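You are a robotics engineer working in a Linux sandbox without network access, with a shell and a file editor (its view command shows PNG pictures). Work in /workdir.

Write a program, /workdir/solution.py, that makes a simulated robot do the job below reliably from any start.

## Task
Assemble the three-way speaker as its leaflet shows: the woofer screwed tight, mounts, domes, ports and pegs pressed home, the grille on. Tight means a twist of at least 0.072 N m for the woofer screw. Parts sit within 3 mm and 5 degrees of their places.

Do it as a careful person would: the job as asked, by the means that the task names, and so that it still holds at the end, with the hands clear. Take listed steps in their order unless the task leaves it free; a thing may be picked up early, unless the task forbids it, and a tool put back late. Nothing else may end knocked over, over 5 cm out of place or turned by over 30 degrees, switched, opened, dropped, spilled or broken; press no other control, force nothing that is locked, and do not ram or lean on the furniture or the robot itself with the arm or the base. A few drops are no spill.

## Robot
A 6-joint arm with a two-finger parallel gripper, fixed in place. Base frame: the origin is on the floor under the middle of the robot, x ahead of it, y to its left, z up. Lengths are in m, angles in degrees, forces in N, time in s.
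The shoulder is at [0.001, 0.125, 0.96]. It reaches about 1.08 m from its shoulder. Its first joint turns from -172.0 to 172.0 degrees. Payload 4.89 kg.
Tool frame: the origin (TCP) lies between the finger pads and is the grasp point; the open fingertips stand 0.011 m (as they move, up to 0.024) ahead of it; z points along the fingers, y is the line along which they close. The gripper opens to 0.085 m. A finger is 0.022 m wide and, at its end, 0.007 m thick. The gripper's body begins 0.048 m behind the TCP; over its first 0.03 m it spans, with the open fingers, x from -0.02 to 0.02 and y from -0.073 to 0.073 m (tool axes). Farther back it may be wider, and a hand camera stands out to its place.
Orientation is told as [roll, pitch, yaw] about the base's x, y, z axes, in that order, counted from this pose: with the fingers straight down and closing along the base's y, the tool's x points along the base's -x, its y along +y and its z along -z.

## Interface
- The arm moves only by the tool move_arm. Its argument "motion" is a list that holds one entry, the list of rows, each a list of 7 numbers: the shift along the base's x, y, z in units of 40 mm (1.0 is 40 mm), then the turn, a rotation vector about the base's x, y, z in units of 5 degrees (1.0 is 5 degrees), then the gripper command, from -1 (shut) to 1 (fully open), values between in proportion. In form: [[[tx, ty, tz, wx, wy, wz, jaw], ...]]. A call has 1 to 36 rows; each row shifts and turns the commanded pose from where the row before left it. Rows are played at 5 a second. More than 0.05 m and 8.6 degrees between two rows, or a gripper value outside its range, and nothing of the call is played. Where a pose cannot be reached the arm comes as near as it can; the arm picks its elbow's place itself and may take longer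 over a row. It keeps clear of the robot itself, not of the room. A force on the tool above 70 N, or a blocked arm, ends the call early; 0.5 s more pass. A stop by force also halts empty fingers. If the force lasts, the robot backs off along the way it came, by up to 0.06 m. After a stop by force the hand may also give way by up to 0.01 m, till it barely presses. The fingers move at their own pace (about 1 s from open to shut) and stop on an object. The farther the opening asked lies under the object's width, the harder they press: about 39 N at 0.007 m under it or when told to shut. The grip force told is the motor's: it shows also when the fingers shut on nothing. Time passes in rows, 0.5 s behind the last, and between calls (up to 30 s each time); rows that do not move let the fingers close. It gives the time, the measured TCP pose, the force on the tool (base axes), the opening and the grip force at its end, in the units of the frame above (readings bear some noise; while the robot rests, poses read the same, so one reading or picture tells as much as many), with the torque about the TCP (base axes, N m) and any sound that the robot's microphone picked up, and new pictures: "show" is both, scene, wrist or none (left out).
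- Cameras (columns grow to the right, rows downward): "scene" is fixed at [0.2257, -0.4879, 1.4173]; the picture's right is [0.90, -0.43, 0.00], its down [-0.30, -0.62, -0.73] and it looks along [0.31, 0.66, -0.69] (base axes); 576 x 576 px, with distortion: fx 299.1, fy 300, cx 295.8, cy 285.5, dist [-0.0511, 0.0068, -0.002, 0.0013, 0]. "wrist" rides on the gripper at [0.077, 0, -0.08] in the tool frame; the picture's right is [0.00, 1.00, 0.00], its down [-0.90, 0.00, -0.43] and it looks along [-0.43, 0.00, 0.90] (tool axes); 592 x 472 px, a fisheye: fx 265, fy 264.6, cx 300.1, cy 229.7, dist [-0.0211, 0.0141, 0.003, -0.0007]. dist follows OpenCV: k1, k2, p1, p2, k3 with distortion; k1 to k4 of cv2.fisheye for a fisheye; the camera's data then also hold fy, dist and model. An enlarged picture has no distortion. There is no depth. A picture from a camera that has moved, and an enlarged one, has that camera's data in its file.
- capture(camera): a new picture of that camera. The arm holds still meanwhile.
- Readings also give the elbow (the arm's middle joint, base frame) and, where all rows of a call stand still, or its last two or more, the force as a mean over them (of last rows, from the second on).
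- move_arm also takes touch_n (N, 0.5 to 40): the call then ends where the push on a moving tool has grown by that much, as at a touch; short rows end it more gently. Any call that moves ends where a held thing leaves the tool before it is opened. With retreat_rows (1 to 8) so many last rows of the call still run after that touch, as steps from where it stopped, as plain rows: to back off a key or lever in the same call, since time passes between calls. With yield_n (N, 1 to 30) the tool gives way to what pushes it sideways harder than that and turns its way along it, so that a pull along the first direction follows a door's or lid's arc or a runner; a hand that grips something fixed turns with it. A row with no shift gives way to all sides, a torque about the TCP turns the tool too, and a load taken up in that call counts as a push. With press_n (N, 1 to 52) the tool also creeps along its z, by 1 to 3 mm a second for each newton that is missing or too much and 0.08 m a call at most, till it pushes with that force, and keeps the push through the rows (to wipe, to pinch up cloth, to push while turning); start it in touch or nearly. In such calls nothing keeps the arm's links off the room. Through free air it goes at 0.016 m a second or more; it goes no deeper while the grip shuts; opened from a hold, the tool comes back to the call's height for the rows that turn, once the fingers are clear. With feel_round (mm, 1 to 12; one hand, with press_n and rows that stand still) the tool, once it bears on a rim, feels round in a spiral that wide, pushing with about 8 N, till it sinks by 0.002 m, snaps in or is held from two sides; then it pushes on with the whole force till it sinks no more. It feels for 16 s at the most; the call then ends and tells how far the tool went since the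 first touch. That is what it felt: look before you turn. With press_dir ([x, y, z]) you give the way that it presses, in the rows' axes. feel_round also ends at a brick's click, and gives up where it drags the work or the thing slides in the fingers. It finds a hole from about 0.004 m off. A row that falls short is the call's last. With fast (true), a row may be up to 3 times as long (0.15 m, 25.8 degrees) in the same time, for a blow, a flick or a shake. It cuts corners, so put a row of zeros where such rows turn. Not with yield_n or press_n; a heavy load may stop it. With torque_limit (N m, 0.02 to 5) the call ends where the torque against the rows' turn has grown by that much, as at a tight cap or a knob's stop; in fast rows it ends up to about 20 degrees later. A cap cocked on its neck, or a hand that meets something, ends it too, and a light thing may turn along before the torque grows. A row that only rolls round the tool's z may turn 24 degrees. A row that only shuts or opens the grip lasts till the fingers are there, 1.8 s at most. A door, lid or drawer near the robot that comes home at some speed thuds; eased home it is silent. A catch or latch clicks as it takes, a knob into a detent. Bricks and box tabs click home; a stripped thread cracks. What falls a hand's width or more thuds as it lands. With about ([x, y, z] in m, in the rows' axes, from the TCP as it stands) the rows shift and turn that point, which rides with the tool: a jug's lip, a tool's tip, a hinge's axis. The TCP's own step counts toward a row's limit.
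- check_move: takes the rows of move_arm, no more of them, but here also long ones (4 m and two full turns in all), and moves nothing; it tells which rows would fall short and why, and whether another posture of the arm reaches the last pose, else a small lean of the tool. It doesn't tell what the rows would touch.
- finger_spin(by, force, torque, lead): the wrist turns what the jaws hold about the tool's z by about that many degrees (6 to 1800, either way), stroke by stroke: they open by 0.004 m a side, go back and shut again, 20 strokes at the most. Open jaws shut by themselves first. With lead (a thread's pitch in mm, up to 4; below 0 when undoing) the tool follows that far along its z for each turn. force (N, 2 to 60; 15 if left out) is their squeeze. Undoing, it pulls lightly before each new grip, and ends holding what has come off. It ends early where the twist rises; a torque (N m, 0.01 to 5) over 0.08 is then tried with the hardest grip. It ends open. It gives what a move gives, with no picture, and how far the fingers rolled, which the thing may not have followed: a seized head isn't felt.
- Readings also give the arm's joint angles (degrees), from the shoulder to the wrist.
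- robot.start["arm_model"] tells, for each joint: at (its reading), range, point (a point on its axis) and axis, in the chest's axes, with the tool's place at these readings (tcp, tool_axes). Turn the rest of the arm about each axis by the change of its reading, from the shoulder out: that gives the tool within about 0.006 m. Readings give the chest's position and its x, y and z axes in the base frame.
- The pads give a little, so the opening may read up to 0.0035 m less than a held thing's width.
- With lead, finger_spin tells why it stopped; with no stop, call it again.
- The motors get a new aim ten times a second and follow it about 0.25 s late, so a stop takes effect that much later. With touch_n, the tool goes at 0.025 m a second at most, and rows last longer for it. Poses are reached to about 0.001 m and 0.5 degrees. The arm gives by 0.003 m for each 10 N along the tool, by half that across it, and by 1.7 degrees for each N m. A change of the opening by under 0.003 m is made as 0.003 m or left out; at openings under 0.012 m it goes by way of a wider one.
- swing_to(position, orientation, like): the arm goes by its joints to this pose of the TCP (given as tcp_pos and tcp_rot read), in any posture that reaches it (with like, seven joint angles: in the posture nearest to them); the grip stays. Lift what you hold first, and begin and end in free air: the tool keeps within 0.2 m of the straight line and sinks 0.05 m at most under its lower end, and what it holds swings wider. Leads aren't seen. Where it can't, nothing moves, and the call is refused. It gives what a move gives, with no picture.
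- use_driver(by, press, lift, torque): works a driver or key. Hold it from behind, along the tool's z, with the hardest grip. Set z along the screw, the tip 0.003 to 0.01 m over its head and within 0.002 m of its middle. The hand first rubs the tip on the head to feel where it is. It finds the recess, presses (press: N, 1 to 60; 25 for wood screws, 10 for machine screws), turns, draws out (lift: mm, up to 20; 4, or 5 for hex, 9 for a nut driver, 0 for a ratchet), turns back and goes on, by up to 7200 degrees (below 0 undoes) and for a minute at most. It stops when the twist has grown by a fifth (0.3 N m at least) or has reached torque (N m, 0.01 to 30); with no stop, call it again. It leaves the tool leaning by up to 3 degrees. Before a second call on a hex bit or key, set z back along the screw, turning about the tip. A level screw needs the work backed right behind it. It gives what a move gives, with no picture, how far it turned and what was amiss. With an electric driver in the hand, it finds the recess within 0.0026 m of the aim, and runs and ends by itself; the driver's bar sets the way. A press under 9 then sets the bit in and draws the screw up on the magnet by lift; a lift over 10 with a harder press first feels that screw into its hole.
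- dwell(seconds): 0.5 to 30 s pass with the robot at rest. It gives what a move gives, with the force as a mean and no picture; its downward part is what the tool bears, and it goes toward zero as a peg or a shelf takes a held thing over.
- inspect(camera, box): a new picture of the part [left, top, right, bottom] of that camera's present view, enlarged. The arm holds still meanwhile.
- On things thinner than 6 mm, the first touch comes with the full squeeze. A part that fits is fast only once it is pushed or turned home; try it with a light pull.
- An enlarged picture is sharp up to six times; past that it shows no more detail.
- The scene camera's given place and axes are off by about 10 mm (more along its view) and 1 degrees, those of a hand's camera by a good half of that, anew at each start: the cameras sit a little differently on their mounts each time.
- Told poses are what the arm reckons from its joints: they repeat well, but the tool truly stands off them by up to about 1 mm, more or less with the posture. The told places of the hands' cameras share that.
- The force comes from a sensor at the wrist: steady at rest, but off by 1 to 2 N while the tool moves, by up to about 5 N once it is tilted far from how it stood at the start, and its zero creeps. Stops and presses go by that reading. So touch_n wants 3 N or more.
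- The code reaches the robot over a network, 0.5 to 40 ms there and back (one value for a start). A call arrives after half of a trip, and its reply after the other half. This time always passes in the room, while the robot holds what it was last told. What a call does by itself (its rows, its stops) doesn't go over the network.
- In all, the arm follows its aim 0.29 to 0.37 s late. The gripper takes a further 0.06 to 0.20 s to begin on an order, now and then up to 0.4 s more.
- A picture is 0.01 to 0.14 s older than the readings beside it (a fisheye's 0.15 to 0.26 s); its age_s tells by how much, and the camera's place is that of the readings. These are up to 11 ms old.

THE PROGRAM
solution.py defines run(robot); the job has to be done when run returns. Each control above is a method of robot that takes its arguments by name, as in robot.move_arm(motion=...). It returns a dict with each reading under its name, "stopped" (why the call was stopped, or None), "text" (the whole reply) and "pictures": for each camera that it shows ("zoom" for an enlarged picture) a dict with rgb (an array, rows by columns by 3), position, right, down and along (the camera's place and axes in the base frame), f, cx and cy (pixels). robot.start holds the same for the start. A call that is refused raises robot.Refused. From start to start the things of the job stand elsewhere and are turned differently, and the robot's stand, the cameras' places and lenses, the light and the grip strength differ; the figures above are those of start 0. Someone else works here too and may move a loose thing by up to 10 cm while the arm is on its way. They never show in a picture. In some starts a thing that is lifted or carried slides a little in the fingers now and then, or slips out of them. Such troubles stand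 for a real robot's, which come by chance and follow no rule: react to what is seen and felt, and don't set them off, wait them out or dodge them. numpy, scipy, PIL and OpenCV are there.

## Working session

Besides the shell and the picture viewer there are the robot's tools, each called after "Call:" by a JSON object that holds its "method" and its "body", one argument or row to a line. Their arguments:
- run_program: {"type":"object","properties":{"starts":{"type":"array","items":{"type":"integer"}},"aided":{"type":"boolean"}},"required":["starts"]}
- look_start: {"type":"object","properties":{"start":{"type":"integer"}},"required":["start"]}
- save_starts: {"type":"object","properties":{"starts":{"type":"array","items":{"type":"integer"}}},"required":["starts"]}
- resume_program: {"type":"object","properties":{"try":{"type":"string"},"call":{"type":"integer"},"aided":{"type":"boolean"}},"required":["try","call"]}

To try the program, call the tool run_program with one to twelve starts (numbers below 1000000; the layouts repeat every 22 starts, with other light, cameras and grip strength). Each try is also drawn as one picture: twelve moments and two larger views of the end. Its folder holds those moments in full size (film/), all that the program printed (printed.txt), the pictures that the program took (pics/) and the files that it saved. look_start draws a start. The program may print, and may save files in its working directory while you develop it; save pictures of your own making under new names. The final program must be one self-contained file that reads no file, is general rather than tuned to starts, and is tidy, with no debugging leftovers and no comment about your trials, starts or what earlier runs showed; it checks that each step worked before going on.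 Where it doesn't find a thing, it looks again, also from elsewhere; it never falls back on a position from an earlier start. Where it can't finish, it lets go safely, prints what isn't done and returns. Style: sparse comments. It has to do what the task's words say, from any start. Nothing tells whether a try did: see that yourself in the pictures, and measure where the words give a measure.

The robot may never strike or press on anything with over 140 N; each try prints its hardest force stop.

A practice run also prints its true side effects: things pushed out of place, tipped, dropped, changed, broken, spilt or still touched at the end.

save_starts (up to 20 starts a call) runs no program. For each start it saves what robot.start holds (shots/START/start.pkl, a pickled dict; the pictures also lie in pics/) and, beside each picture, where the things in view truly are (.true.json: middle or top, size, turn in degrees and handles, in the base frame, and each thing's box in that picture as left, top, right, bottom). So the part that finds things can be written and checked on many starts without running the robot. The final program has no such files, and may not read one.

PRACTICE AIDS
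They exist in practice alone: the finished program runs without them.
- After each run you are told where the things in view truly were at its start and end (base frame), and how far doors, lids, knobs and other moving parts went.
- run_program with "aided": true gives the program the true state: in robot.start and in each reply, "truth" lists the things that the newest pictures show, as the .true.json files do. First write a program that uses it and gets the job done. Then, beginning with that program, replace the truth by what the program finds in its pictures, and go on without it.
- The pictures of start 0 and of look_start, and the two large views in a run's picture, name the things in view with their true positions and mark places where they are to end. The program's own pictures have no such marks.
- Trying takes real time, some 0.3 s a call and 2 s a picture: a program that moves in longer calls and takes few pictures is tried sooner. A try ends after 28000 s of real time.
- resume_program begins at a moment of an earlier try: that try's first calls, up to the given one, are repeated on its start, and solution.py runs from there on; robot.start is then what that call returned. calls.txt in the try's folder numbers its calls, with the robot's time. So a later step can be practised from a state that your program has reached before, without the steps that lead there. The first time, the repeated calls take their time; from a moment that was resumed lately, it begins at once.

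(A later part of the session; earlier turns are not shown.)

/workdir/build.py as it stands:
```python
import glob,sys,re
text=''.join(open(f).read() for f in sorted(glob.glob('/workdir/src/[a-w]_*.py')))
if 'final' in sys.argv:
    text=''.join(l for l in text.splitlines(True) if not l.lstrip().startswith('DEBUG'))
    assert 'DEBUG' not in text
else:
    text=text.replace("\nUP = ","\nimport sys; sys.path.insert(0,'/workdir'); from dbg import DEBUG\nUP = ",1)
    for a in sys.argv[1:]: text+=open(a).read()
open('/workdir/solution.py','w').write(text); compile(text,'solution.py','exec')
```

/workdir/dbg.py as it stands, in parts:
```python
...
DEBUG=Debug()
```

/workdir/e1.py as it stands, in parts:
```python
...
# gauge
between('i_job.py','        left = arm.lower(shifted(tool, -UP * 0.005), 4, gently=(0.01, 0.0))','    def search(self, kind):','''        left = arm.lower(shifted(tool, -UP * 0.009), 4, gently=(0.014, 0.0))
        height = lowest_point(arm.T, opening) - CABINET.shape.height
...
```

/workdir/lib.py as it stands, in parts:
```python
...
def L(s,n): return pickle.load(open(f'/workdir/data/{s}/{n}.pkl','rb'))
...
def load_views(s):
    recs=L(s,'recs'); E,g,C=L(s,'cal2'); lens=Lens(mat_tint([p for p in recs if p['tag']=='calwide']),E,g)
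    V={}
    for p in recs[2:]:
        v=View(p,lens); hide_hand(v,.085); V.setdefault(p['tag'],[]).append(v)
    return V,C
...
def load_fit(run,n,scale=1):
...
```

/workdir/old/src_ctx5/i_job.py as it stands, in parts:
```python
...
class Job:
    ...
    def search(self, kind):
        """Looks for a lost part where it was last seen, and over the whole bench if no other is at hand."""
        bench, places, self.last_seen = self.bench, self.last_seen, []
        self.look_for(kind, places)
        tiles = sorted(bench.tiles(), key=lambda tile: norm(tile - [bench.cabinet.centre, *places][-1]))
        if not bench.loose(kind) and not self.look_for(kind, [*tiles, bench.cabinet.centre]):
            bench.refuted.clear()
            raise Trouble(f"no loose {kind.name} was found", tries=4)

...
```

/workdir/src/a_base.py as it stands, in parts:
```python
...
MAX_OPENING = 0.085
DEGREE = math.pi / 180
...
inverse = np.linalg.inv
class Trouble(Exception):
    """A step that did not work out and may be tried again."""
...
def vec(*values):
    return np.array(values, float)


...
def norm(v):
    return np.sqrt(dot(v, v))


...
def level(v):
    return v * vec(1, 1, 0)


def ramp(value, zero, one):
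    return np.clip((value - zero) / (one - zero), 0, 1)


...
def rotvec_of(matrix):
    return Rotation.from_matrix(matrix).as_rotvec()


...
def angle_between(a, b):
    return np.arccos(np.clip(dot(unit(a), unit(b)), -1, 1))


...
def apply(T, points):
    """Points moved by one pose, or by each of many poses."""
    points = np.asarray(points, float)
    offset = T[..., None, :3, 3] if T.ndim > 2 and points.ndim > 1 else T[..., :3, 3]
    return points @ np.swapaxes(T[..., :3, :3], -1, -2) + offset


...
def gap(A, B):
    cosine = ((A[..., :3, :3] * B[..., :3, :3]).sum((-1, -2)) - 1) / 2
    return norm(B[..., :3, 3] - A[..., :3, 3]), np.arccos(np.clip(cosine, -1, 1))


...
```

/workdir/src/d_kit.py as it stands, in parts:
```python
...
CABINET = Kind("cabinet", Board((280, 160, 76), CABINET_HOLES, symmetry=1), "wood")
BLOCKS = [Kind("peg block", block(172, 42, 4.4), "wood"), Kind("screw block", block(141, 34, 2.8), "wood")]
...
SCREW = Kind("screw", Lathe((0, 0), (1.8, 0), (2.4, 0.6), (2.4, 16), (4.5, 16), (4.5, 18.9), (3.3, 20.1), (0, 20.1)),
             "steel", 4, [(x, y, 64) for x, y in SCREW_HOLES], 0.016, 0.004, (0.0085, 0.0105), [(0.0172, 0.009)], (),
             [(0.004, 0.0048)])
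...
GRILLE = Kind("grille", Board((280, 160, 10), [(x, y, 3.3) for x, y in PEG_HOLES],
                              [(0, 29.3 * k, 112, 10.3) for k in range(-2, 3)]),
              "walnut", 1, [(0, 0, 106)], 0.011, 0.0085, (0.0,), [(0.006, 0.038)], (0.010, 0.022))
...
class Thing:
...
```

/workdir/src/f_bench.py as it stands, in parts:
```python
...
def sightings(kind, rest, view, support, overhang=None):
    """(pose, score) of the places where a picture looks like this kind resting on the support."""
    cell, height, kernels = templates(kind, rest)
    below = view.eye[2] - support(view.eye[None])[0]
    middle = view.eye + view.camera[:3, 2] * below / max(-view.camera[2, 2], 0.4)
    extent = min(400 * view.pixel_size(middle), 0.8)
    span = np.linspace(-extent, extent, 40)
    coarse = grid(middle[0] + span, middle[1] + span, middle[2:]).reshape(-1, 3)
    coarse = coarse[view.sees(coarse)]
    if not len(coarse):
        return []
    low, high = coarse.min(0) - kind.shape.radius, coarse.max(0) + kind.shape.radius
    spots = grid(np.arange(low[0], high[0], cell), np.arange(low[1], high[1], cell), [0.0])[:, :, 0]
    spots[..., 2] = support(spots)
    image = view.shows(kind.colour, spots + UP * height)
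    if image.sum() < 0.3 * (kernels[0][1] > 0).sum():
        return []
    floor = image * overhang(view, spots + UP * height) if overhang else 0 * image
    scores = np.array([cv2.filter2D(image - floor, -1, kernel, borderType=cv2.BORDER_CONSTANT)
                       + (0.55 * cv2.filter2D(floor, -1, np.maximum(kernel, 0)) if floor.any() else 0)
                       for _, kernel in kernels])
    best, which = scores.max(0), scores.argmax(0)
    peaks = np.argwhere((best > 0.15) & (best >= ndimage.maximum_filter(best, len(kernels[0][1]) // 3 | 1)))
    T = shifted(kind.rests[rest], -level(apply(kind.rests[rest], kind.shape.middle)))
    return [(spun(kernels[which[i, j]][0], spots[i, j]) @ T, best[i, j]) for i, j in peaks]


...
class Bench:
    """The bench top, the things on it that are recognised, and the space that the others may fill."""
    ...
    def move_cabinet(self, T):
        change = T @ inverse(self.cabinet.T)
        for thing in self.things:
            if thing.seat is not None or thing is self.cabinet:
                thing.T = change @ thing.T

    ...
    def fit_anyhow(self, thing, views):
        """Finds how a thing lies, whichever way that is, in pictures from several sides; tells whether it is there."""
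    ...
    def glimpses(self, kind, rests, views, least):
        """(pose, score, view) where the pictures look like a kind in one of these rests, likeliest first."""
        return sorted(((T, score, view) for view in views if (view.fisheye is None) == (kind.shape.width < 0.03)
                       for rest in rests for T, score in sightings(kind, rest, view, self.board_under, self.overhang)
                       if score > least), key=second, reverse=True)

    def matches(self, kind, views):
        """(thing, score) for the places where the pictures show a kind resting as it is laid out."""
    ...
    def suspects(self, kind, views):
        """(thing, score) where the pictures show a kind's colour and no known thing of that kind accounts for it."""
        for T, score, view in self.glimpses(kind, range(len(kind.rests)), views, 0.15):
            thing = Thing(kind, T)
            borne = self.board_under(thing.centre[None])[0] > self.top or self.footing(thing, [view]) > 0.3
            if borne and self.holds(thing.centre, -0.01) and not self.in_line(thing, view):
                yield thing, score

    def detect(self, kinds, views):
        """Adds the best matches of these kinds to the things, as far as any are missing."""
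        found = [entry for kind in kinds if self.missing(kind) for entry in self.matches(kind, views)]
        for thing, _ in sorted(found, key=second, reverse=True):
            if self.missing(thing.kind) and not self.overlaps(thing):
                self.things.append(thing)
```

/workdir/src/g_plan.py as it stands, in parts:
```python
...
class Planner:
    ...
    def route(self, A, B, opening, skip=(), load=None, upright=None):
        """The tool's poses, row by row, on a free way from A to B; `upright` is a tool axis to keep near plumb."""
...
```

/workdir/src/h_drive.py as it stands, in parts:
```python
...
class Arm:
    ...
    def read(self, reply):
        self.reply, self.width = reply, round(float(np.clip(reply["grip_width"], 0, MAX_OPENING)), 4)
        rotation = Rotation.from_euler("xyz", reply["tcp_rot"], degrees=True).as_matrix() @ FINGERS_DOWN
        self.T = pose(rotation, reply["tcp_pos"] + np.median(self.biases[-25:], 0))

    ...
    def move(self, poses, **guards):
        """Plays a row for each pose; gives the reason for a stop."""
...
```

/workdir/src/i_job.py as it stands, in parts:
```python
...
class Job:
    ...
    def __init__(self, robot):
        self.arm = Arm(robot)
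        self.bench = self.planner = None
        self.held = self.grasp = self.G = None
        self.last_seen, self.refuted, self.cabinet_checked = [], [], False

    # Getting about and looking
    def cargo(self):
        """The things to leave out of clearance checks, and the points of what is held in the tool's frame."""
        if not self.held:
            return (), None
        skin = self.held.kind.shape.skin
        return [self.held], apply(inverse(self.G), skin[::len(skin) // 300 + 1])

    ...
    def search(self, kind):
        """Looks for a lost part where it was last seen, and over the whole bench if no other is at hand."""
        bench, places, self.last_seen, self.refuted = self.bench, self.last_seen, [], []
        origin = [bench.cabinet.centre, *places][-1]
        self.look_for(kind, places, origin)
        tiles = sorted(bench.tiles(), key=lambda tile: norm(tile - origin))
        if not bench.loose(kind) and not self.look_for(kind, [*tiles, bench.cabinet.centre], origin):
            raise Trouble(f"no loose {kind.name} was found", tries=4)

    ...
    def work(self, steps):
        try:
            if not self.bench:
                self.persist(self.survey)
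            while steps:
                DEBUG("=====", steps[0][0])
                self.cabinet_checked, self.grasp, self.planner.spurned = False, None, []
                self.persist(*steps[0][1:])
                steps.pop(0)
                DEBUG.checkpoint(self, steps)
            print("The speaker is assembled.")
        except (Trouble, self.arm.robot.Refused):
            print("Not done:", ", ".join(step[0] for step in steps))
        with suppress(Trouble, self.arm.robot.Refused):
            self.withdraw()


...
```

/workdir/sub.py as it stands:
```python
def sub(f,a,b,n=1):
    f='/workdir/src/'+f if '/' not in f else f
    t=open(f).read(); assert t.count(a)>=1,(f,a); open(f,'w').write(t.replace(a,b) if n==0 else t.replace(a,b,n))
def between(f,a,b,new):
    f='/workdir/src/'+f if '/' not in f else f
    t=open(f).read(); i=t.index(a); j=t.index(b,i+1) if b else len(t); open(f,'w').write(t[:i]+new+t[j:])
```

```bash
cat /tmp/bash_jobs.1000/a740df59ddc3/stdout /tmp/bash_jobs.1000/a740df59ddc3/stderr
```

```text
0 gri:0.83/0.61 mid d:0.69/0.94 midmo:1.00/0.96 peg:0.76/0.77 pegbl:0.89/0.83 por:0.79/0.91 scr:0.38/0.48 scrbl:0.97/0.89 twe d:0.77/0.94 twemo:0.94/0.96 woo:0.94/0.55 missing [] []
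1 gri:0.86/0.68 mid d:0.67/0.92 midmo:1.00/0.97 peg:0.76/0.65 pegbl:0.85/0.83 por:0.84/0.92 scr:0.40/0.49 scrbl:0.98/0.85 twe d:0.72/0.97 twemo:0.95/0.93 woo:0.96/0.55 missing [] []
2 gri:0.88/0.62 mid d:0.59/0.95 midmo:0.96/0.98 peg:0.67/0.66 pegbl:0.79/0.91 por:0.80/0.94 scr:0.29/0.53 scrbl:0.89/0.91 twe d:0.72/0.98 twemo:0.91/0.94 woo:0.86/0.56 missing [] [('tweeter dome', 3.6), ('midrange dome', 3.6)]
3 gri:0.80/0.66 mid d:0.72/0.99 midmo:0.91/0.96 peg:0.69/0.60 pegbl:0.88/0.86 por:0.78/0.94 scr:0.37/0.52 scrbl:0.93/0.93 twe d:0.67/0.97 twemo:0.98/0.92 woo:0.90/0.59 missing [] []
4 gri:0.91/0.58 mid d:0.67/0.95 midmo:0.93/0.96 peg:0.76/0.71 pegbl:0.89/0.84 por:0.79/0.93 scr:0.38/0.49 scrbl:0.97/0.88 twe d:0.70/0.94 twemo:0.97/0.95 woo:0.95/0.53 missing [] []
5 gri:0.87/0.59 mid d:0.72/0.98 midmo:0.92/0.95 peg:0.74/0.64 pegbl:0.93/0.91 por:0.71/0.95 scr:0.39/0.54 scrbl:0.94/0.93 twe d:0.73/0.95 twemo:0.93/0.97 woo:0.94/0.51 missing ['screw'] []
6 gri:0.76/0.53 mid d:0.58/1.00 midmo:0.89/0.93 peg:0.71/0.39 pegbl:0.82/0.81 por:0.80/0.94 scr:0.33/0.52 scrbl:0.97/0.87 twe d:0.65/0.92 twemo:0.96/0.95 woo:0.91/0.51 missing [] []
7 gri:0.85/0.67 mid d:0.67/0.88 midmo:0.95/0.96 peg:0.63/0.47 pegbl:0.79/0.87 por:0.78/0.94 scr:0.29/0.44 scrbl:0.89/0.87 twe d:0.55/0.94 twemo:0.89/0.97 woo:0.93/0.53 missing [] []
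8 gri:0.81/0.60 mid d:0.71/1.00 midmo:0.95/0.96 peg:0.69/0.67 pegbl:0.81/0.85 por:0.79/0.93 scr:0.34/0.56 scrbl:0.96/0.88 twe d:0.74/0.97 twemo:0.95/0.93 woo:0.94/0.56 missing [] []
9 gri:0.88/0.63 mid d:0.71/0.83 midmo:0.93/0.97 peg:0.73/0.55 pegbl:0.85/0.82 por:0.83/0.93 scr:0.38/0.51 scrbl:0.94/0.86 twe d:0.69/0.91 twemo:0.95/0.96 woo:0.93/0.54 missing [] [('midrange dome', 3.8), ('tweeter dome', 4.3)]
10 gri:0.87/0.59 mid d:0.63/0.93 midmo:0.98/0.95 peg:0.68/0.49 pegbl:0.90/0.83 por:0.81/0.93 scr:0.35/0.49 scrbl:0.97/0.89 twe d:0.77/0.99 twemo:0.91/0.95 woo:0.95/0.53 missing [] []
11 gri:0.81/0.73 mid d:0.66/0.98 midmo:0.90/0.95 peg:0.61/0.54 pegbl:0.86/0.83 por:0.78/0.93 scr:0.36/0.54 scrbl:0.92/0.91 twe d:0.81/0.99 twemo:0.89/0.93 woo:0.92/0.48 missing [] []
12 gri:0.78/0.70 mid d:0.74/0.99 midmo:0.93/0.95 peg:0.69/0.59 pegbl:0.81/0.89 por:0.84/0.96 scr:0.36/0.54 scrbl:0.87/0.92 twe d:0.71/0.93 twemo:1.00/0.94 woo:0.94/0.55 missing [] []
13 gri:0.81/0.67 mid d:0.64/0.95 midmo:1.00/0.96 peg:0.68/0.53 pegbl:0.89/0.89 por:0.76/0.92 scr:0.33/0.51 scrbl:0.89/0.93 twe d:0.82/0.98 twemo:0.75/0.90 woo:0.92/0.57 missing [] [('tweeter dome', 4.1), ('midrange dome', 4.0)]
14 gri:0.87/0.54 mid d:0.64/0.93 midmo:0.83/0.96 peg:0.68/0.44 pegbl:0.91/0.89 por:0.82/0.92 scr:0.37/0.54 scrbl:0.84/0.87 twe d:0.75/0.99 twemo:0.93/0.96 woo:0.89/0.53 missing [] []
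15 gri:0.80/0.62 mid d:0.63/0.94 midmo:0.93/0.95 peg:0.72/0.72 pegbl:0.78/0.84 por:0.79/0.92 scr:0.34/0.52 scrbl:0.89/0.88 twe d:0.69/0.93 twemo:0.78/0.93 woo:0.90/0.55 missing [] [('tweeter dome', 3.5)]
16 gri:0.78/0.69 mid d:0.71/1.00 midmo:0.89/0.93 peg:0.62/0.43 pegbl:0.73/0.88 por:0.65/0.92 scr:0.36/0.60 scrbl:0.87/0.93 twe d:0.75/0.99 twemo:0.82/0.93 woo:0.89/0.57 missing [] []
17 gri:0.82/0.60 mid d:0.62/0.96 midmo:0.78/0.94 peg:0.63/0.56 pegbl:0.80/0.86 por:0.72/0.90 scr:0.35/0.51 scrbl:0.93/0.89 twe d:0.80/1.00 twemo:0.76/0.95 woo:0.85/0.48 missing [] []
18 gri:0.79/0.75 mid d:0.72/0.99 midmo:0.91/0.96 peg:0.73/0.59 pegbl:0.89/0.88 por:0.78/0.95 scr:0.30/0.45 scrbl:0.94/0.93 twe d:0.76/0.96 twemo:0.92/0.98 woo:0.92/0.54 missing [] []
19 gri:0.84/0.59 mid d:0.66/0.97 midmo:0.90/0.97 peg:0.55/0.65 pegbl:0.89/0.80 por:0.77/0.93 scr:0.33/0.55 scrbl:0.87/0.87 twe d:0.75/0.99 twemo:0.93/0.94 woo:0.93/0.55 missing [] [('tweeter dome', 3.7), ('midrange dome', 3.8)]
20 gri:0.87/0.58 mid d:0.70/0.98 midmo:0.94/0.95 peg:0.77/0.65 pegbl:0.84/0.86 por:0.84/0.94 scr:0.40/0.49 scrbl:0.95/0.91 twe d:0.72/0.94 twemo:0.79/0.95 woo:0.96/0.57 missing ['screw'] []
21 gri:0.81/0.64 mid d:0.64/0.99 midmo:0.93/0.94 peg:0.68/0.45 pegbl:0.87/0.88 por:0.74/0.94 scr:0.32/0.58 scrbl:0.87/0.94 twe d:0.68/1.00 twemo:0.74/0.93 woo:0.92/0.55 missing [] []
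from lib import *
run='runs/042_start31'; truth=pickle.load(open('tumbled_truth.pkl','rb')); known=[]
for n in (3,6,9,12,14,17,22,24,26):
    d,b,t,views=load_fit(run,n); kind=t.kind; T,C=truth[n]; b.move_cabinet(C); b.things.remove(t); b.things+=known; true=Thing(kind,T)
    s=pickle.load(open('runs/037_start31/state19.pkl','rb')); b.frame,b.depth,b.refuted=s['frame'],s['depth'],[]
    DEBUG.detail=lambda *a: None
    print(n,kind.name)
    for rest in range(0):
        for th,sc in b.matches(kind,rest,views[:2]): print('   strict',rest,round(sc,2),np.round((th.centre-true.centre)*1000))
    view=views[0] if kind.shape.width<.03 else views[1]
    S=list(b.suspects(kind,view))
    print('   ',[(round(float(x.score),2),int(norm(level(x.centre-true.centre))*1000)) for x in S[:16]])
    near=[x for x in S if norm(level(x.centre-true.centre))<.02]
    for x in near[:1]:
        t0=time.time(); F,q=b.tumbled(x,views[2:])
        print('    from',np.round((x.centre-true.centre)*1000),'q',round(q,2),np.round((apply(F,kind.shape.middle)-true.centre)*1000,1),round(angle_between(F[:3,2],T[:3,2])/DEGREE,1),'ev',round(b.evidence(Thing(kind,F),views[2:]),2),round(time.time()-t0),'s',flush=True)
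    known.append(true)
from lib import *
run='runs/042_start31'; truth=pickle.load(open('tumbled_truth.pkl','rb')); known=[]
cases={3:[(SCREW,(-25,25)),(PEG,(-25,37))],12:[(SCREW,(-40,-38))],
 17:[(k,(100,0)) for k in (PORT,MOUNTS[1],DOMES[1],DOMES[0])]+[(k,(68,49)) for k in (MOUNTS[1],DOMES[1],PEG)],
 14:[(k,p) for p in ((100,0),(68,-49)) for k in (PORT,MOUNTS[1],DOMES[1])]+[(k,(24,0)) for k in (PORT,MOUNTS[1],DOMES[0],DOMES[1])]+[(MOUNTS[0],(-30,0))],
 24:[(SCREW,(126,66)),(PEG,(126,66)),(PORT,(100,0))]}
part=int(sys.argv[1])
for n in (3,6,9,12,14,17,22,24,26):
    d,b,t,views=load_fit(run,n); T,C=truth[n]; b.move_cabinet(C); b.things.remove(t); known.append(Thing(t.kind,T)); b.things+=known
    for kind,p in cases.get(n,[])[part::2]:
        x=Thing(kind,C@pose(position=vec(*p,76)/1000)); F,q=b.tumbled(x,views[2:]); x.T=F
        print(n,kind.name,p,'q',round(q,2),np.round(apply(inverse(C),x.centre)*1000),np.round(F[2,2],2),'top',round((x.skin[:,2].max()-b.top)*1000),'overlaps',b.overlaps(x),'like',round(share_of(kind.colour,x.skin,views[2:]),2),"ev",round(b.evidence(x,views[2:]),2),flush=True)
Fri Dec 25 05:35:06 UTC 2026
```

```bash
cd /workdir && export OMP_NUM_THREADS=1 OPENBLAS_NUM_THREADS=1 && cat > t72.py <<'E'
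from lib import *
rows=[]
DEBUG.detail=lambda *a: rows.append(a)
for s in map(int,sys.argv[1:]):
    V,C=load_views(s); th=L(s,'truth'); rows.clear()
    wides=V['calwide']+V['survey']; zooms=V['cal']+V['tile']
    b=Bench(Thing(CABINET,C),vec(.06,0,.96),wides)
    b.detect([GRILLE,*BLOCKS],wides); rows.clear(); b.detect([SCREW],zooms+wides)
    c=[vec(*x['centre']) for x in th if x['name']=='woofer screw']
    print(s,'true',np.round(np.array(c)*1000))
    for r in rows: print('  ',np.round(r[1]*1000),r[2:],int(min(norm(x-r[1]) for x in c)*1000))
    G=b.glimpses(SCREW,[0],zooms+wides,0.15)
    for x in c:
        print('  glimpses',np.round(x*1000),[(k,round(float(sc),2)) for k,(T,sc,v) in enumerate(G) if norm(Thing(SCREW,T).centre-x)<.008])
E
python3 t72.py 5 > o1 2>&1 & python3 t72.py 20 > o2 2>&1; wait; cat o1 o2; diff <(sed -n '/def colour/,/return self.colours/p' old/src_ctx5/c_vision.py) <(sed -n '/def colour/,/return self.colours/p' src/c_vision.py)
```

```text
5 true [[932. 363. 723.]
 [656. 230. 723.]
 [681. 106. 723.]
 [974.  96. 723.]]
   [947. 383. 723.] (np.float32(0.72), np.float64(0.35), 0.53, 0.72) 25
   [680. 106. 723.] (np.float32(0.7), np.float64(0.39), 1.0, 0.61) 1
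   [704. 632. 723.] (np.float32(0.68), np.float64(0.24), 0.42, 0.54) 352
   [974.  98. 723.] (np.float32(0.66), np.float64(0.39), 1.0, 0.54) 1
   [655. 231. 723.] (np.float32(0.64), np.float64(0.43), 1.0, 0.55) 1
   [1252.  280.  723.] (np.float32(0.62), np.float64(0.37), 0.39, 0.5) 330
   [795. 117. 723.] (np.float32(0.62), np.float64(0.22), 0.25, 0.81) 114
   [820. 127. 723.] (np.float32(0.61), np.float64(0.12), 0.69, 0.76) 140
   [811. 123. 723.] (np.float32(0.59), np.float64(0.09), 0.5, 0.71) 130
   [924.  87. 723.] (np.float32(0.59), np.float64(0.23), 0.34, 0.83) 50
   [916.  79. 723.] (np.float32(0.58), np.float64(0.23), 0.35, 0.59) 60
   [928.  81. 723.] (np.float32(0.54), np.float64(0.33), 0.34, 0.86) 48
   [538. 347. 723.] (np.float32(0.54), np.float64(0.08), 0.71, 0.06) 166
  glimpses [932. 363. 723.] [(29, 0.53), (71, 0.46), (86, 0.45), (120, 0.44), (123, 0.43), (141, 0.42), (144, 0.42), (145, 0.42), (164, 0.41)]
  glimpses [656. 230. 723.] [(6, 0.64), (10, 0.62), (12, 0.6), (20, 0.58), (21, 0.58), (28, 0.53), (31, 0.52), (40, 0.51), (228, 0.38)]
  glimpses [681. 106. 723.] [(1, 0.7), (2, 0.69), (7, 0.63), (81, 0.46), (62691, 0.25)]
  glimpses [974.  96. 723.] [(4, 0.66), (5, 0.64), (13, 0.6), (22, 0.55), (62592, 0.26), (63763, 0.18)]
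20 true [[ 640. -541.  723.]
 [ 678. -523.  723.]
 [ 464. -218.  723.]
 [ 667. -629.  723.]]
   [ 641. -541.  723.] (np.float32(0.74), np.float64(0.4), 1.0, 0.58) 0
   [1256. -107.  723.] (np.float32(0.67), np.float64(0.27), 0.36, 0.79) 711
   [ 464. -218.  723.] (np.float32(0.67), np.float64(0.4), 1.0, 0.55) 0
   [ 677. -522.  723.] (np.float32(0.65), np.float64(0.49), 1.0, 0.49) 1
   [ 921. -375.  723.] (np.float32(0.65), np.float64(0.27), 0.42, 0.83) 284
   [ 496. -300.  723.] (np.float32(0.63), np.float64(0.23), 0.57, 0.74) 88
   [ 452. -467.  723.] (np.float32(0.6), np.float64(0.1), 0.56, 0.62) 201
   [ 534. -884.  723.] (np.float32(0.59), np.float64(0.24), 0.41, 0.81) 287
   [ 558. -165.  723.] (np.float32(0.55), np.float64(0.11), 0.57, 0.59) 108
   [ 630. -116.  723.] (np.float32(0.55), np.float64(0.1), 1.0, 0.0) 195
   [ 502. -289.  723.] (np.float32(0.55), np.float64(0.2), 0.59, 0.18) 80
   [ 619. -156.  723.] (np.float32(0.55), np.float64(0.17), 0.39, 0.57) 166
   [ 252. -602.  723.] (np.float32(0.54), np.float64(0.21), 0.42, 0.68) 393
  glimpses [ 640. -541.  723.] [(0, 0.74), (1, 0.72), (2, 0.71), (3, 0.68), (6, 0.66), (9, 0.63), (251, 0.38), (69938, 0.26)]
  glimpses [ 678. -523.  723.] [(7, 0.65), (26, 0.53), (29, 0.53), (34, 0.52), (43, 0.5), (44, 0.5), (157, 0.43), (318, 0.36), (353, 0.35), (567, 0.29)]
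  glimpses [ 464. -218.  723.] [(5, 0.67), (11, 0.6), (13, 0.6), (546, 0.29)]
  glimpses [ 667. -629.  723.] [(25, 0.54), (48, 0.49), (202, 0.4), (70854, 0.19)]
8,12c8,12
<             daylight = (self.rgb[..., 1] * mat).sum() / mat.sum() if mat.mean() > 0.02 else 125
<             light = self.rgb[..., 1] / daylight
<             shares = {"mat": mat, "grey": grey, "black": grey * ramp(light, 1.0, 0.8),
<                       "steel": np.maximum(grey, 0.5 * (1 - mat)), "brass": ramp(b, 0.25, 0.6),
<                       "sheen": ramp(a, -0.04, -0.11) * ramp(b, 0.15, 0.05) * ramp(light, 0.65, 0.85),
---
>             light = self.rgb[..., 1].astype(np.float32)
>             light /= (light * mat).sum() / mat.sum() if mat.mean() > 0.02 else 125
>             shade = (cv2.blur(light * grey, (121, 121)) + 0.075) / (cv2.blur(grey, (121, 121)) + 0.15)
>             shares = {"mat": mat, "grey": grey, "black": grey * ramp(light, 1.0, 0.8), "brass": ramp(b, 0.25, 0.6),
>                       "steel": np.maximum(grey * ramp(light / shade, 1.1, 1.35), 0.5 * (1 - mat)),
```

```bash
cd /workdir && export OMP_NUM_THREADS=1 OPENBLAS_NUM_THREADS=1 && python3 - <<'E'
from sub import *
sub('c_vision.py','''            shade = (cv2.blur(light * grey, (121, 121)) + 0.075) / (cv2.blur(grey, (121, 121)) + 0.15)
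''','''            grey_light, greys, mats = (cv2.blur(image, (121, 121)) for image in (light * grey, grey, mat))
            shade = (grey_light + 0.075) / (greys + 0.15) * ramp(mats, 0.2, 0.05) + 0.01
''')
sub('f_bench.py','''    peaks = np.argwhere((best > 0.15) & (best >= ndimage.maximum_filter(best, len(kernels[0][1]) // 3 | 1)))
''','''    size = len(kernels[0][1]) // 3 | 1
    peaks = np.argwhere((best >= ndimage.maximum_filter(best, size))
                        & (best > np.maximum(ndimage.minimum_filter(best, size) + 0.01, 0.15)))
''')
E
sed -i 's/G=b.glimpses(SCREW,\[0\],zooms+wides,0.15)/G=b.glimpses(SCREW,[0],zooms+wides,0.15); print(len(G))/' t72.py
python3 t72.py 5 > o1 2>&1 & python3 t72.py 20 > o2 2>&1; wait; cat o1 o2
```

```text
5 true [[932. 363. 723.]
 [656. 230. 723.]
 [681. 106. 723.]
 [974.  96. 723.]]
   [974.  98. 723.] (np.float32(0.82), np.float64(0.39), 1.0, 0.66) 1
   [932. 365. 723.] (np.float32(0.8), np.float64(0.39), 1.0, 0.66) 1
   [680. 106. 723.] (np.float32(0.79), np.float64(0.39), 1.0, 0.65) 1
   [655. 231. 723.] (np.float32(0.72), np.float64(0.43), 1.0, 0.61) 1
   [1252.  279.  723.] (np.float32(0.72), np.float64(0.37), 0.39, 0.99) 330
   [947. 383. 723.] (np.float32(0.7), np.float64(0.36), 0.53, 0.94) 25
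   [609. 273. 723.] (np.float32(0.7), np.float64(0.18), 0.48, 0.92) 63
   [703. 632. 723.] (np.float32(0.68), np.float64(0.24), 0.41, 0.96) 353
   [939. 392. 723.] (np.float32(0.66), np.float64(0.32), 0.43, 0.94) 29
   [820. 127. 723.] (np.float32(0.63), np.float64(0.12), 0.69, 0.78) 140
   [561. 347. 723.] (np.float32(0.61), np.float64(0.04), 0.82, 0.01) 150
   [977. 251. 723.] (np.float32(0.61), np.float64(0.23), 0.0, 0.88) 120
   [980. 236. 723.] (np.float32(0.61), np.float64(0.07), 0.0, 0.5) 136
17314
  glimpses [932. 363. 723.] [(1, 0.8), (2, 0.8), (5, 0.77), (6, 0.75), (8, 0.73), (9, 0.73), (10, 0.73), (16, 0.71), (22, 0.67)]
  glimpses [656. 230. 723.] [(12, 0.72), (13, 0.72), (20, 0.68), (21, 0.68), (23, 0.67), (24, 0.66), (37, 0.58), (40, 0.56), (10341, 0.39)]
  glimpses [681. 106. 723.] [(3, 0.79), (4, 0.77), (11, 0.73), (26, 0.66), (11085, 0.29)]
  glimpses [974.  96. 723.] [(0, 0.82), (7, 0.75), (15, 0.71), (27, 0.63), (10875, 0.34), (15236, 0.22)]
20 true [[ 640. -541.  723.]
 [ 678. -523.  723.]
 [ 464. -218.  723.]
 [ 667. -629.  723.]]
   [ 641. -541.  723.] (np.float32(0.84), np.float64(0.4), 1.0, 0.62) 0
   [ 668. -628.  723.] (np.float32(0.79), np.float64(0.4), 1.0, 0.61) 1
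   [ 677. -522.  723.] (np.float32(0.77), np.float64(0.47), 1.0, 0.63) 1
   [ 462. -218.  723.] (np.float32(0.7), np.float64(0.37), 1.0, 0.57) 2
   [1257. -109.  723.] (np.float32(0.7), np.float64(0.26), 0.38, 0.99) 711
   [ 704. -895.  723.] (np.float32(0.68), np.float64(0.22), 0.4, 0.93) 268
   [ 922. -373.  723.] (np.float32(0.66), np.float64(0.27), 0.43, 0.91) 286
   [ 451. -466.  723.] (np.float32(0.61), np.float64(0.11), 0.53, 0.71) 203
   [ 450. -444.  723.] (np.float32(0.61), np.float64(0.2), 0.44, 1.0) 213
   [ 534. -883.  723.] (np.float32(0.59), np.float64(0.23), 0.41, 0.99) 286
   [ 491. -304.  723.] (np.float32(0.58), np.float64(0.11), 0.55, 0.98) 90
   [ 496. -300.  723.] (np.float32(0.58), np.float64(0.23), 0.57, 0.95) 88
   [ 455. -450.  723.] (np.float32(0.56), np.float64(0.11), 0.45, 0.92) 206
21238
  glimpses [ 640. -541.  723.] [(0, 0.84), (1, 0.82), (2, 0.82), (3, 0.8), (5, 0.78), (10, 0.75), (26, 0.58), (14836, 0.3)]
  glimpses [ 678. -523.  723.] [(7, 0.77), (8, 0.76), (9, 0.75), (11, 0.73), (12, 0.73), (20, 0.65), (21, 0.63), (13843, 0.47), (13847, 0.47), (13921, 0.43)]
  glimpses [ 464. -218.  723.] [(14, 0.7), (16, 0.7), (18, 0.68)]
  glimpses [ 667. -629.  723.] [(4, 0.79), (6, 0.77), (13, 0.71), (14808, 0.31)]
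```

```bash
cd /workdir && export OMP_NUM_THREADS=1 OPENBLAS_NUM_THREADS=1 && cat > t70.py <<'E'
from lib import *
run='runs/042_start31'; truth=pickle.load(open('tumbled_truth.pkl','rb')); known=[]
DEBUG.detail=lambda *a: None
Q=[]
DEBUG.fit=lambda what,thing,T,q,views,*more,**k: Q.append(q)
part=int(sys.argv[1])
for k,n in enumerate((3,6,9,12,14,17,22,24,26)):
    d,b,t,views=load_fit(run,n); kind=t.kind; T,C=truth[n]; b.move_cabinet(C); b.things.remove(t); b.things+=known; true=Thing(kind,T)
    s=pickle.load(open('runs/037_start31/state19.pkl','rb')); b.frame,b.depth=s['frame'],s['depth']
    known.append(true)
    if k%2!=part: continue
    print(n,kind.name,np.round(apply(inverse(C),true.centre)*1000),np.round(T[2,2],2))
    t0=time.time()
    M=[(round(float(sc),2),np.round((th.centre-true.centre)*1000)) for th,sc in b.matches(kind,views[:2])]
    print('   strict',M)
    S=sorted([(x,sc-2*min(norm(level(x.centre-t.centre)),.15)) for x,sc in b.suspects(kind,views[:2])],key=second,reverse=True)
    print('   ',len(S),round(time.time()-t0),'s',[(round(float(sc),2),int(norm(level(x.centre-true.centre))*1000)) for x,sc in S[:12]])
    near=[x for x,_ in S if norm(level(x.centre-true.centre))<.02]
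    for x in near[:1]:
        t0=time.time(); c=x.centre; b.things.append(x); ok=b.fit_anyhow(x,views[2:]); F=x.T
        print('    from',np.round((c-true.centre)*1000),ok,'q',round(Q[-1],2),np.round((x.centre-true.centre)*1000,1),round(angle_between(F[:3,2],T[:3,2])/DEGREE,1),round(time.time()-t0),'s',flush=True)
E
python3 t70.py 0 > o1 2>&1 & python3 t70.py 1 > o2 2>&1; wait; cat o1 o2
```

```text
3 screw [-23.  39.  85.] 0.84
   strict [(0.31, array([ -44., -190.,  -81.]))]
    264 1 s [(0.35, 2), (0.34, 4), (0.32, 194), (0.27, 3), (0.26, 208), (0.25, 209), (0.23, 188), (0.22, 181), (0.22, 186), (0.21, 178), (0.21, 179), (0.2, 181)]
    from [2. 2. 1.] True q 0.68 [-0. -0.  0.] 0.0 8 s
9 screw [-98. -47.  82.] -0.15
   strict [(0.38, array([ -60., -158.,  -78.])), (0.66, array([ -10., -142.,  -78.]))]
    265 1 s [(0.4, 236), (0.32, 164), (0.28, 86), (0.26, 118), (0.25, 105), (0.24, 109), (0.23, 122), (0.23, 116), (0.23, 1), (0.22, 125), (0.2, 128), (0.2, 226)]
    from [ 0.  2. -2.] True q 0.63 [ 0.  -0.  -0.1] 0.9 9 s
14 midrange mount [27. -3. 90.] 0.65
   strict []
    57 1 s [(0.83, 3), (0.72, 3), (0.72, 3), (0.25, 482), (0.25, 482), (0.21, 303), (0.21, 303), (0.19, 67), (0.18, 66), (0.13, 107), (0.1, 117), (0.09, 105)]
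    from [ 0.  3. 14.] True q 0.76 [-0.  0.  0.] 0.0 13 s
22 port [ 64. -61. 103.] 1.0
   strict [(1.0, array([ 13.,   6., -16.]))]
    961 6 s [(0.61, 1), (0.49, 9), (0.48, 4), (0.47, 56), (0.47, 14), (0.41, 65), (0.38, 113), (0.37, 95), (0.35, 213), (0.26, 152), (0.26, 99), (0.25, 268)]
    from [ 1. -1. -0.] True q 0.99 [-0.   0.  -0.2] 0.4 12 s
26 peg [-121.   59.  101.] 1.0
   strict [(0.93, array([  4.,   4., -20.]))]
    14 1 s [(0.65, 0), (0.65, 0), (0.37, 10), (0.3, 128), (0.29, 128), (0.27, 79), (0.25, 79), (0.18, 85), (-0.06, 116), (-0.06, 200), (-0.07, 116), (-0.14, 149)]
    from [-0.  0.  0.] True q 0.9 [ 0.  -0.   0.3] 0.5 8 s
6 screw [-98.  37.  77.] 0.99
   strict []
    307 1 s [(0.46, 0), (0.42, 2), (0.32, 189), (0.29, 199), (0.21, 5), (0.21, 6), (0.21, 6), (0.21, 6), (0.2, 193), (0.15, 198), (0.13, 196), (0.12, 192)]
    from [0. 1. 9.] True q 0.62 [-0.6  0.9  0.3] 6.9 9 s
12 screw [-25. -37.  79.] 1.0
   strict []
    236 1 s [(0.45, 1), (0.42, 0), (0.34, 232), (0.3, 79), (0.29, 81), (0.26, 86), (0.25, 108), (0.24, 83), (0.21, 244), (0.21, 5), (0.2, 7), (0.2, 7)]
    from [-0.  1.  7.] True q 0.65 [-0.1 -0.2 -0. ] 1.4 8 s
17 port [68. 48. 59.] 1.0
   strict [(1.08, array([-71., -15.,  23.]))]
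    878 4 s [(0.63, 1), (0.49, 72), (0.49, 56), (0.45, 2), (0.44, 13), (0.34, 110), (0.33, 104), (0.3, 92), (0.27, 5), (0.27, 108), (0.27, 6), (0.26, 110)]
    from [-0.  1. 44.] True q 0.9 [-0.  0. -0.] 0.1 10 s
24 peg [100.  69.  83.] 0.0
   strict [(1.33, array([  2.,   4., -15.]))]
    17 1 s [(0.49, 5), (0.48, 5), (0.48, 1), (0.47, 21), (0.44, 22), (0.44, 22), (0.36, 15), (0.35, 15), (0.1, 29), (0.1, 29), (-0.01, 148), (-0.02, 148)]
    from [-6.  2. 19.] True q 0.92 [-0.   0.  -0.1] 0.1 9 s
```

```bash
cd /workdir && python3 - <<'E'
from sub import *
sub('i_job.py','''        self.last_seen, self.refuted, self.cabinet_checked = [], [], False
''','''        self.last_seen, self.forgotten, self.refuted, self.cabinet_checked = [], [], [], False
''')
sub('i_job.py','''        bench, places, self.last_seen, self.refuted = self.bench, self.last_seen, [], []
        origin = [bench.cabinet.centre, *places][-1]
''','''        bench, places, self.last_seen = self.bench, self.last_seen, []
        origin, self.forgotten = [bench.cabinet.centre, *places][-1], self.forgotten + places
        self.refuted = [place for place in places if np.sum(norm(np.array(self.forgotten) - place) < 0.008) > 2]
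''')
sub('i_job.py','''                self.cabinet_checked, self.grasp, self.planner.spurned = False, None, []
''','''                self.cabinet_checked, self.grasp, self.planner.spurned, self.forgotten = False, None, [], []
''')
E
cat > stress.py <<'E'


_rng=[None]; _left=[7]; _P={'woofer':0.5,'grille':0.6,'screw':0.25,'peg':0.2,'port':0.3}; _last=[None]
def _travel(self,B,opening=None):
    arm=self.arm
    if _rng[0] is None: _rng[0]=np.random.default_rng(int(abs(self.bench.cabinet.T[0,3])*1e7))
    if self.held and _left[0] and gap(arm.T,B)[0]>0.08 and norm(level(B[:3,3]-self.bench.cabinet.centre))<0.17:
        if _rng[0].random()<_P.get(self.held.kind.name,0.35)*(0.4 if _last[0] is self.held.kind else 1):
            _left[0]-=1; _last[0]=self.held.kind
            upright = self.G[2, :3] if self.held.kind.shape.symmetry else None
            path=self.planner.route(arm.T,B,round(arm.width,3),*self.cargo(),upright); f=_rng[0].uniform(0,1.1)
            k=int(round(min(f,1)*(len(path)-1))); path=np.array([*path,*[path[-1]]*4])
            chain=np.array([arm.aim,*path[:k+4]]); turns=rotvec_of(chain[1:,:3,:3]@np.swapaxes(chain[:-1,:3,:3],1,2))
            jaws=np.full(len(turns),-1.0); jaws[max(k-1,0):]=2*(self.grasp.width+0.012)/MAX_OPENING-1
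            rows=np.column_stack([np.diff(chain[:,:3,3],axis=0)/0.04,turns/(5*DEGREE),jaws])
            for i in range(0,len(rows),36): arm.read(arm.robot.move_arm(motion=[rows[i:i+36].round(5).tolist()]))
            DEBUG("DROPPED",self.held.kind.name,f,k,len(path),arm.T[:3,3],apply(inverse(self.bench.cabinet.T),arm.T[:3,3]),arm.reply.get("heard"))
            arm.aim=arm.T; arm.move([arm.aim]*2); arm.move([arm.aim])
            raise Trouble(f"rehearsed drop of {self.held.kind.name}")
    _old(self,B,opening)
_old,Job.travel=Job.travel,_travel
E
python3 build.py stress.py
```

```text
(no output)
```

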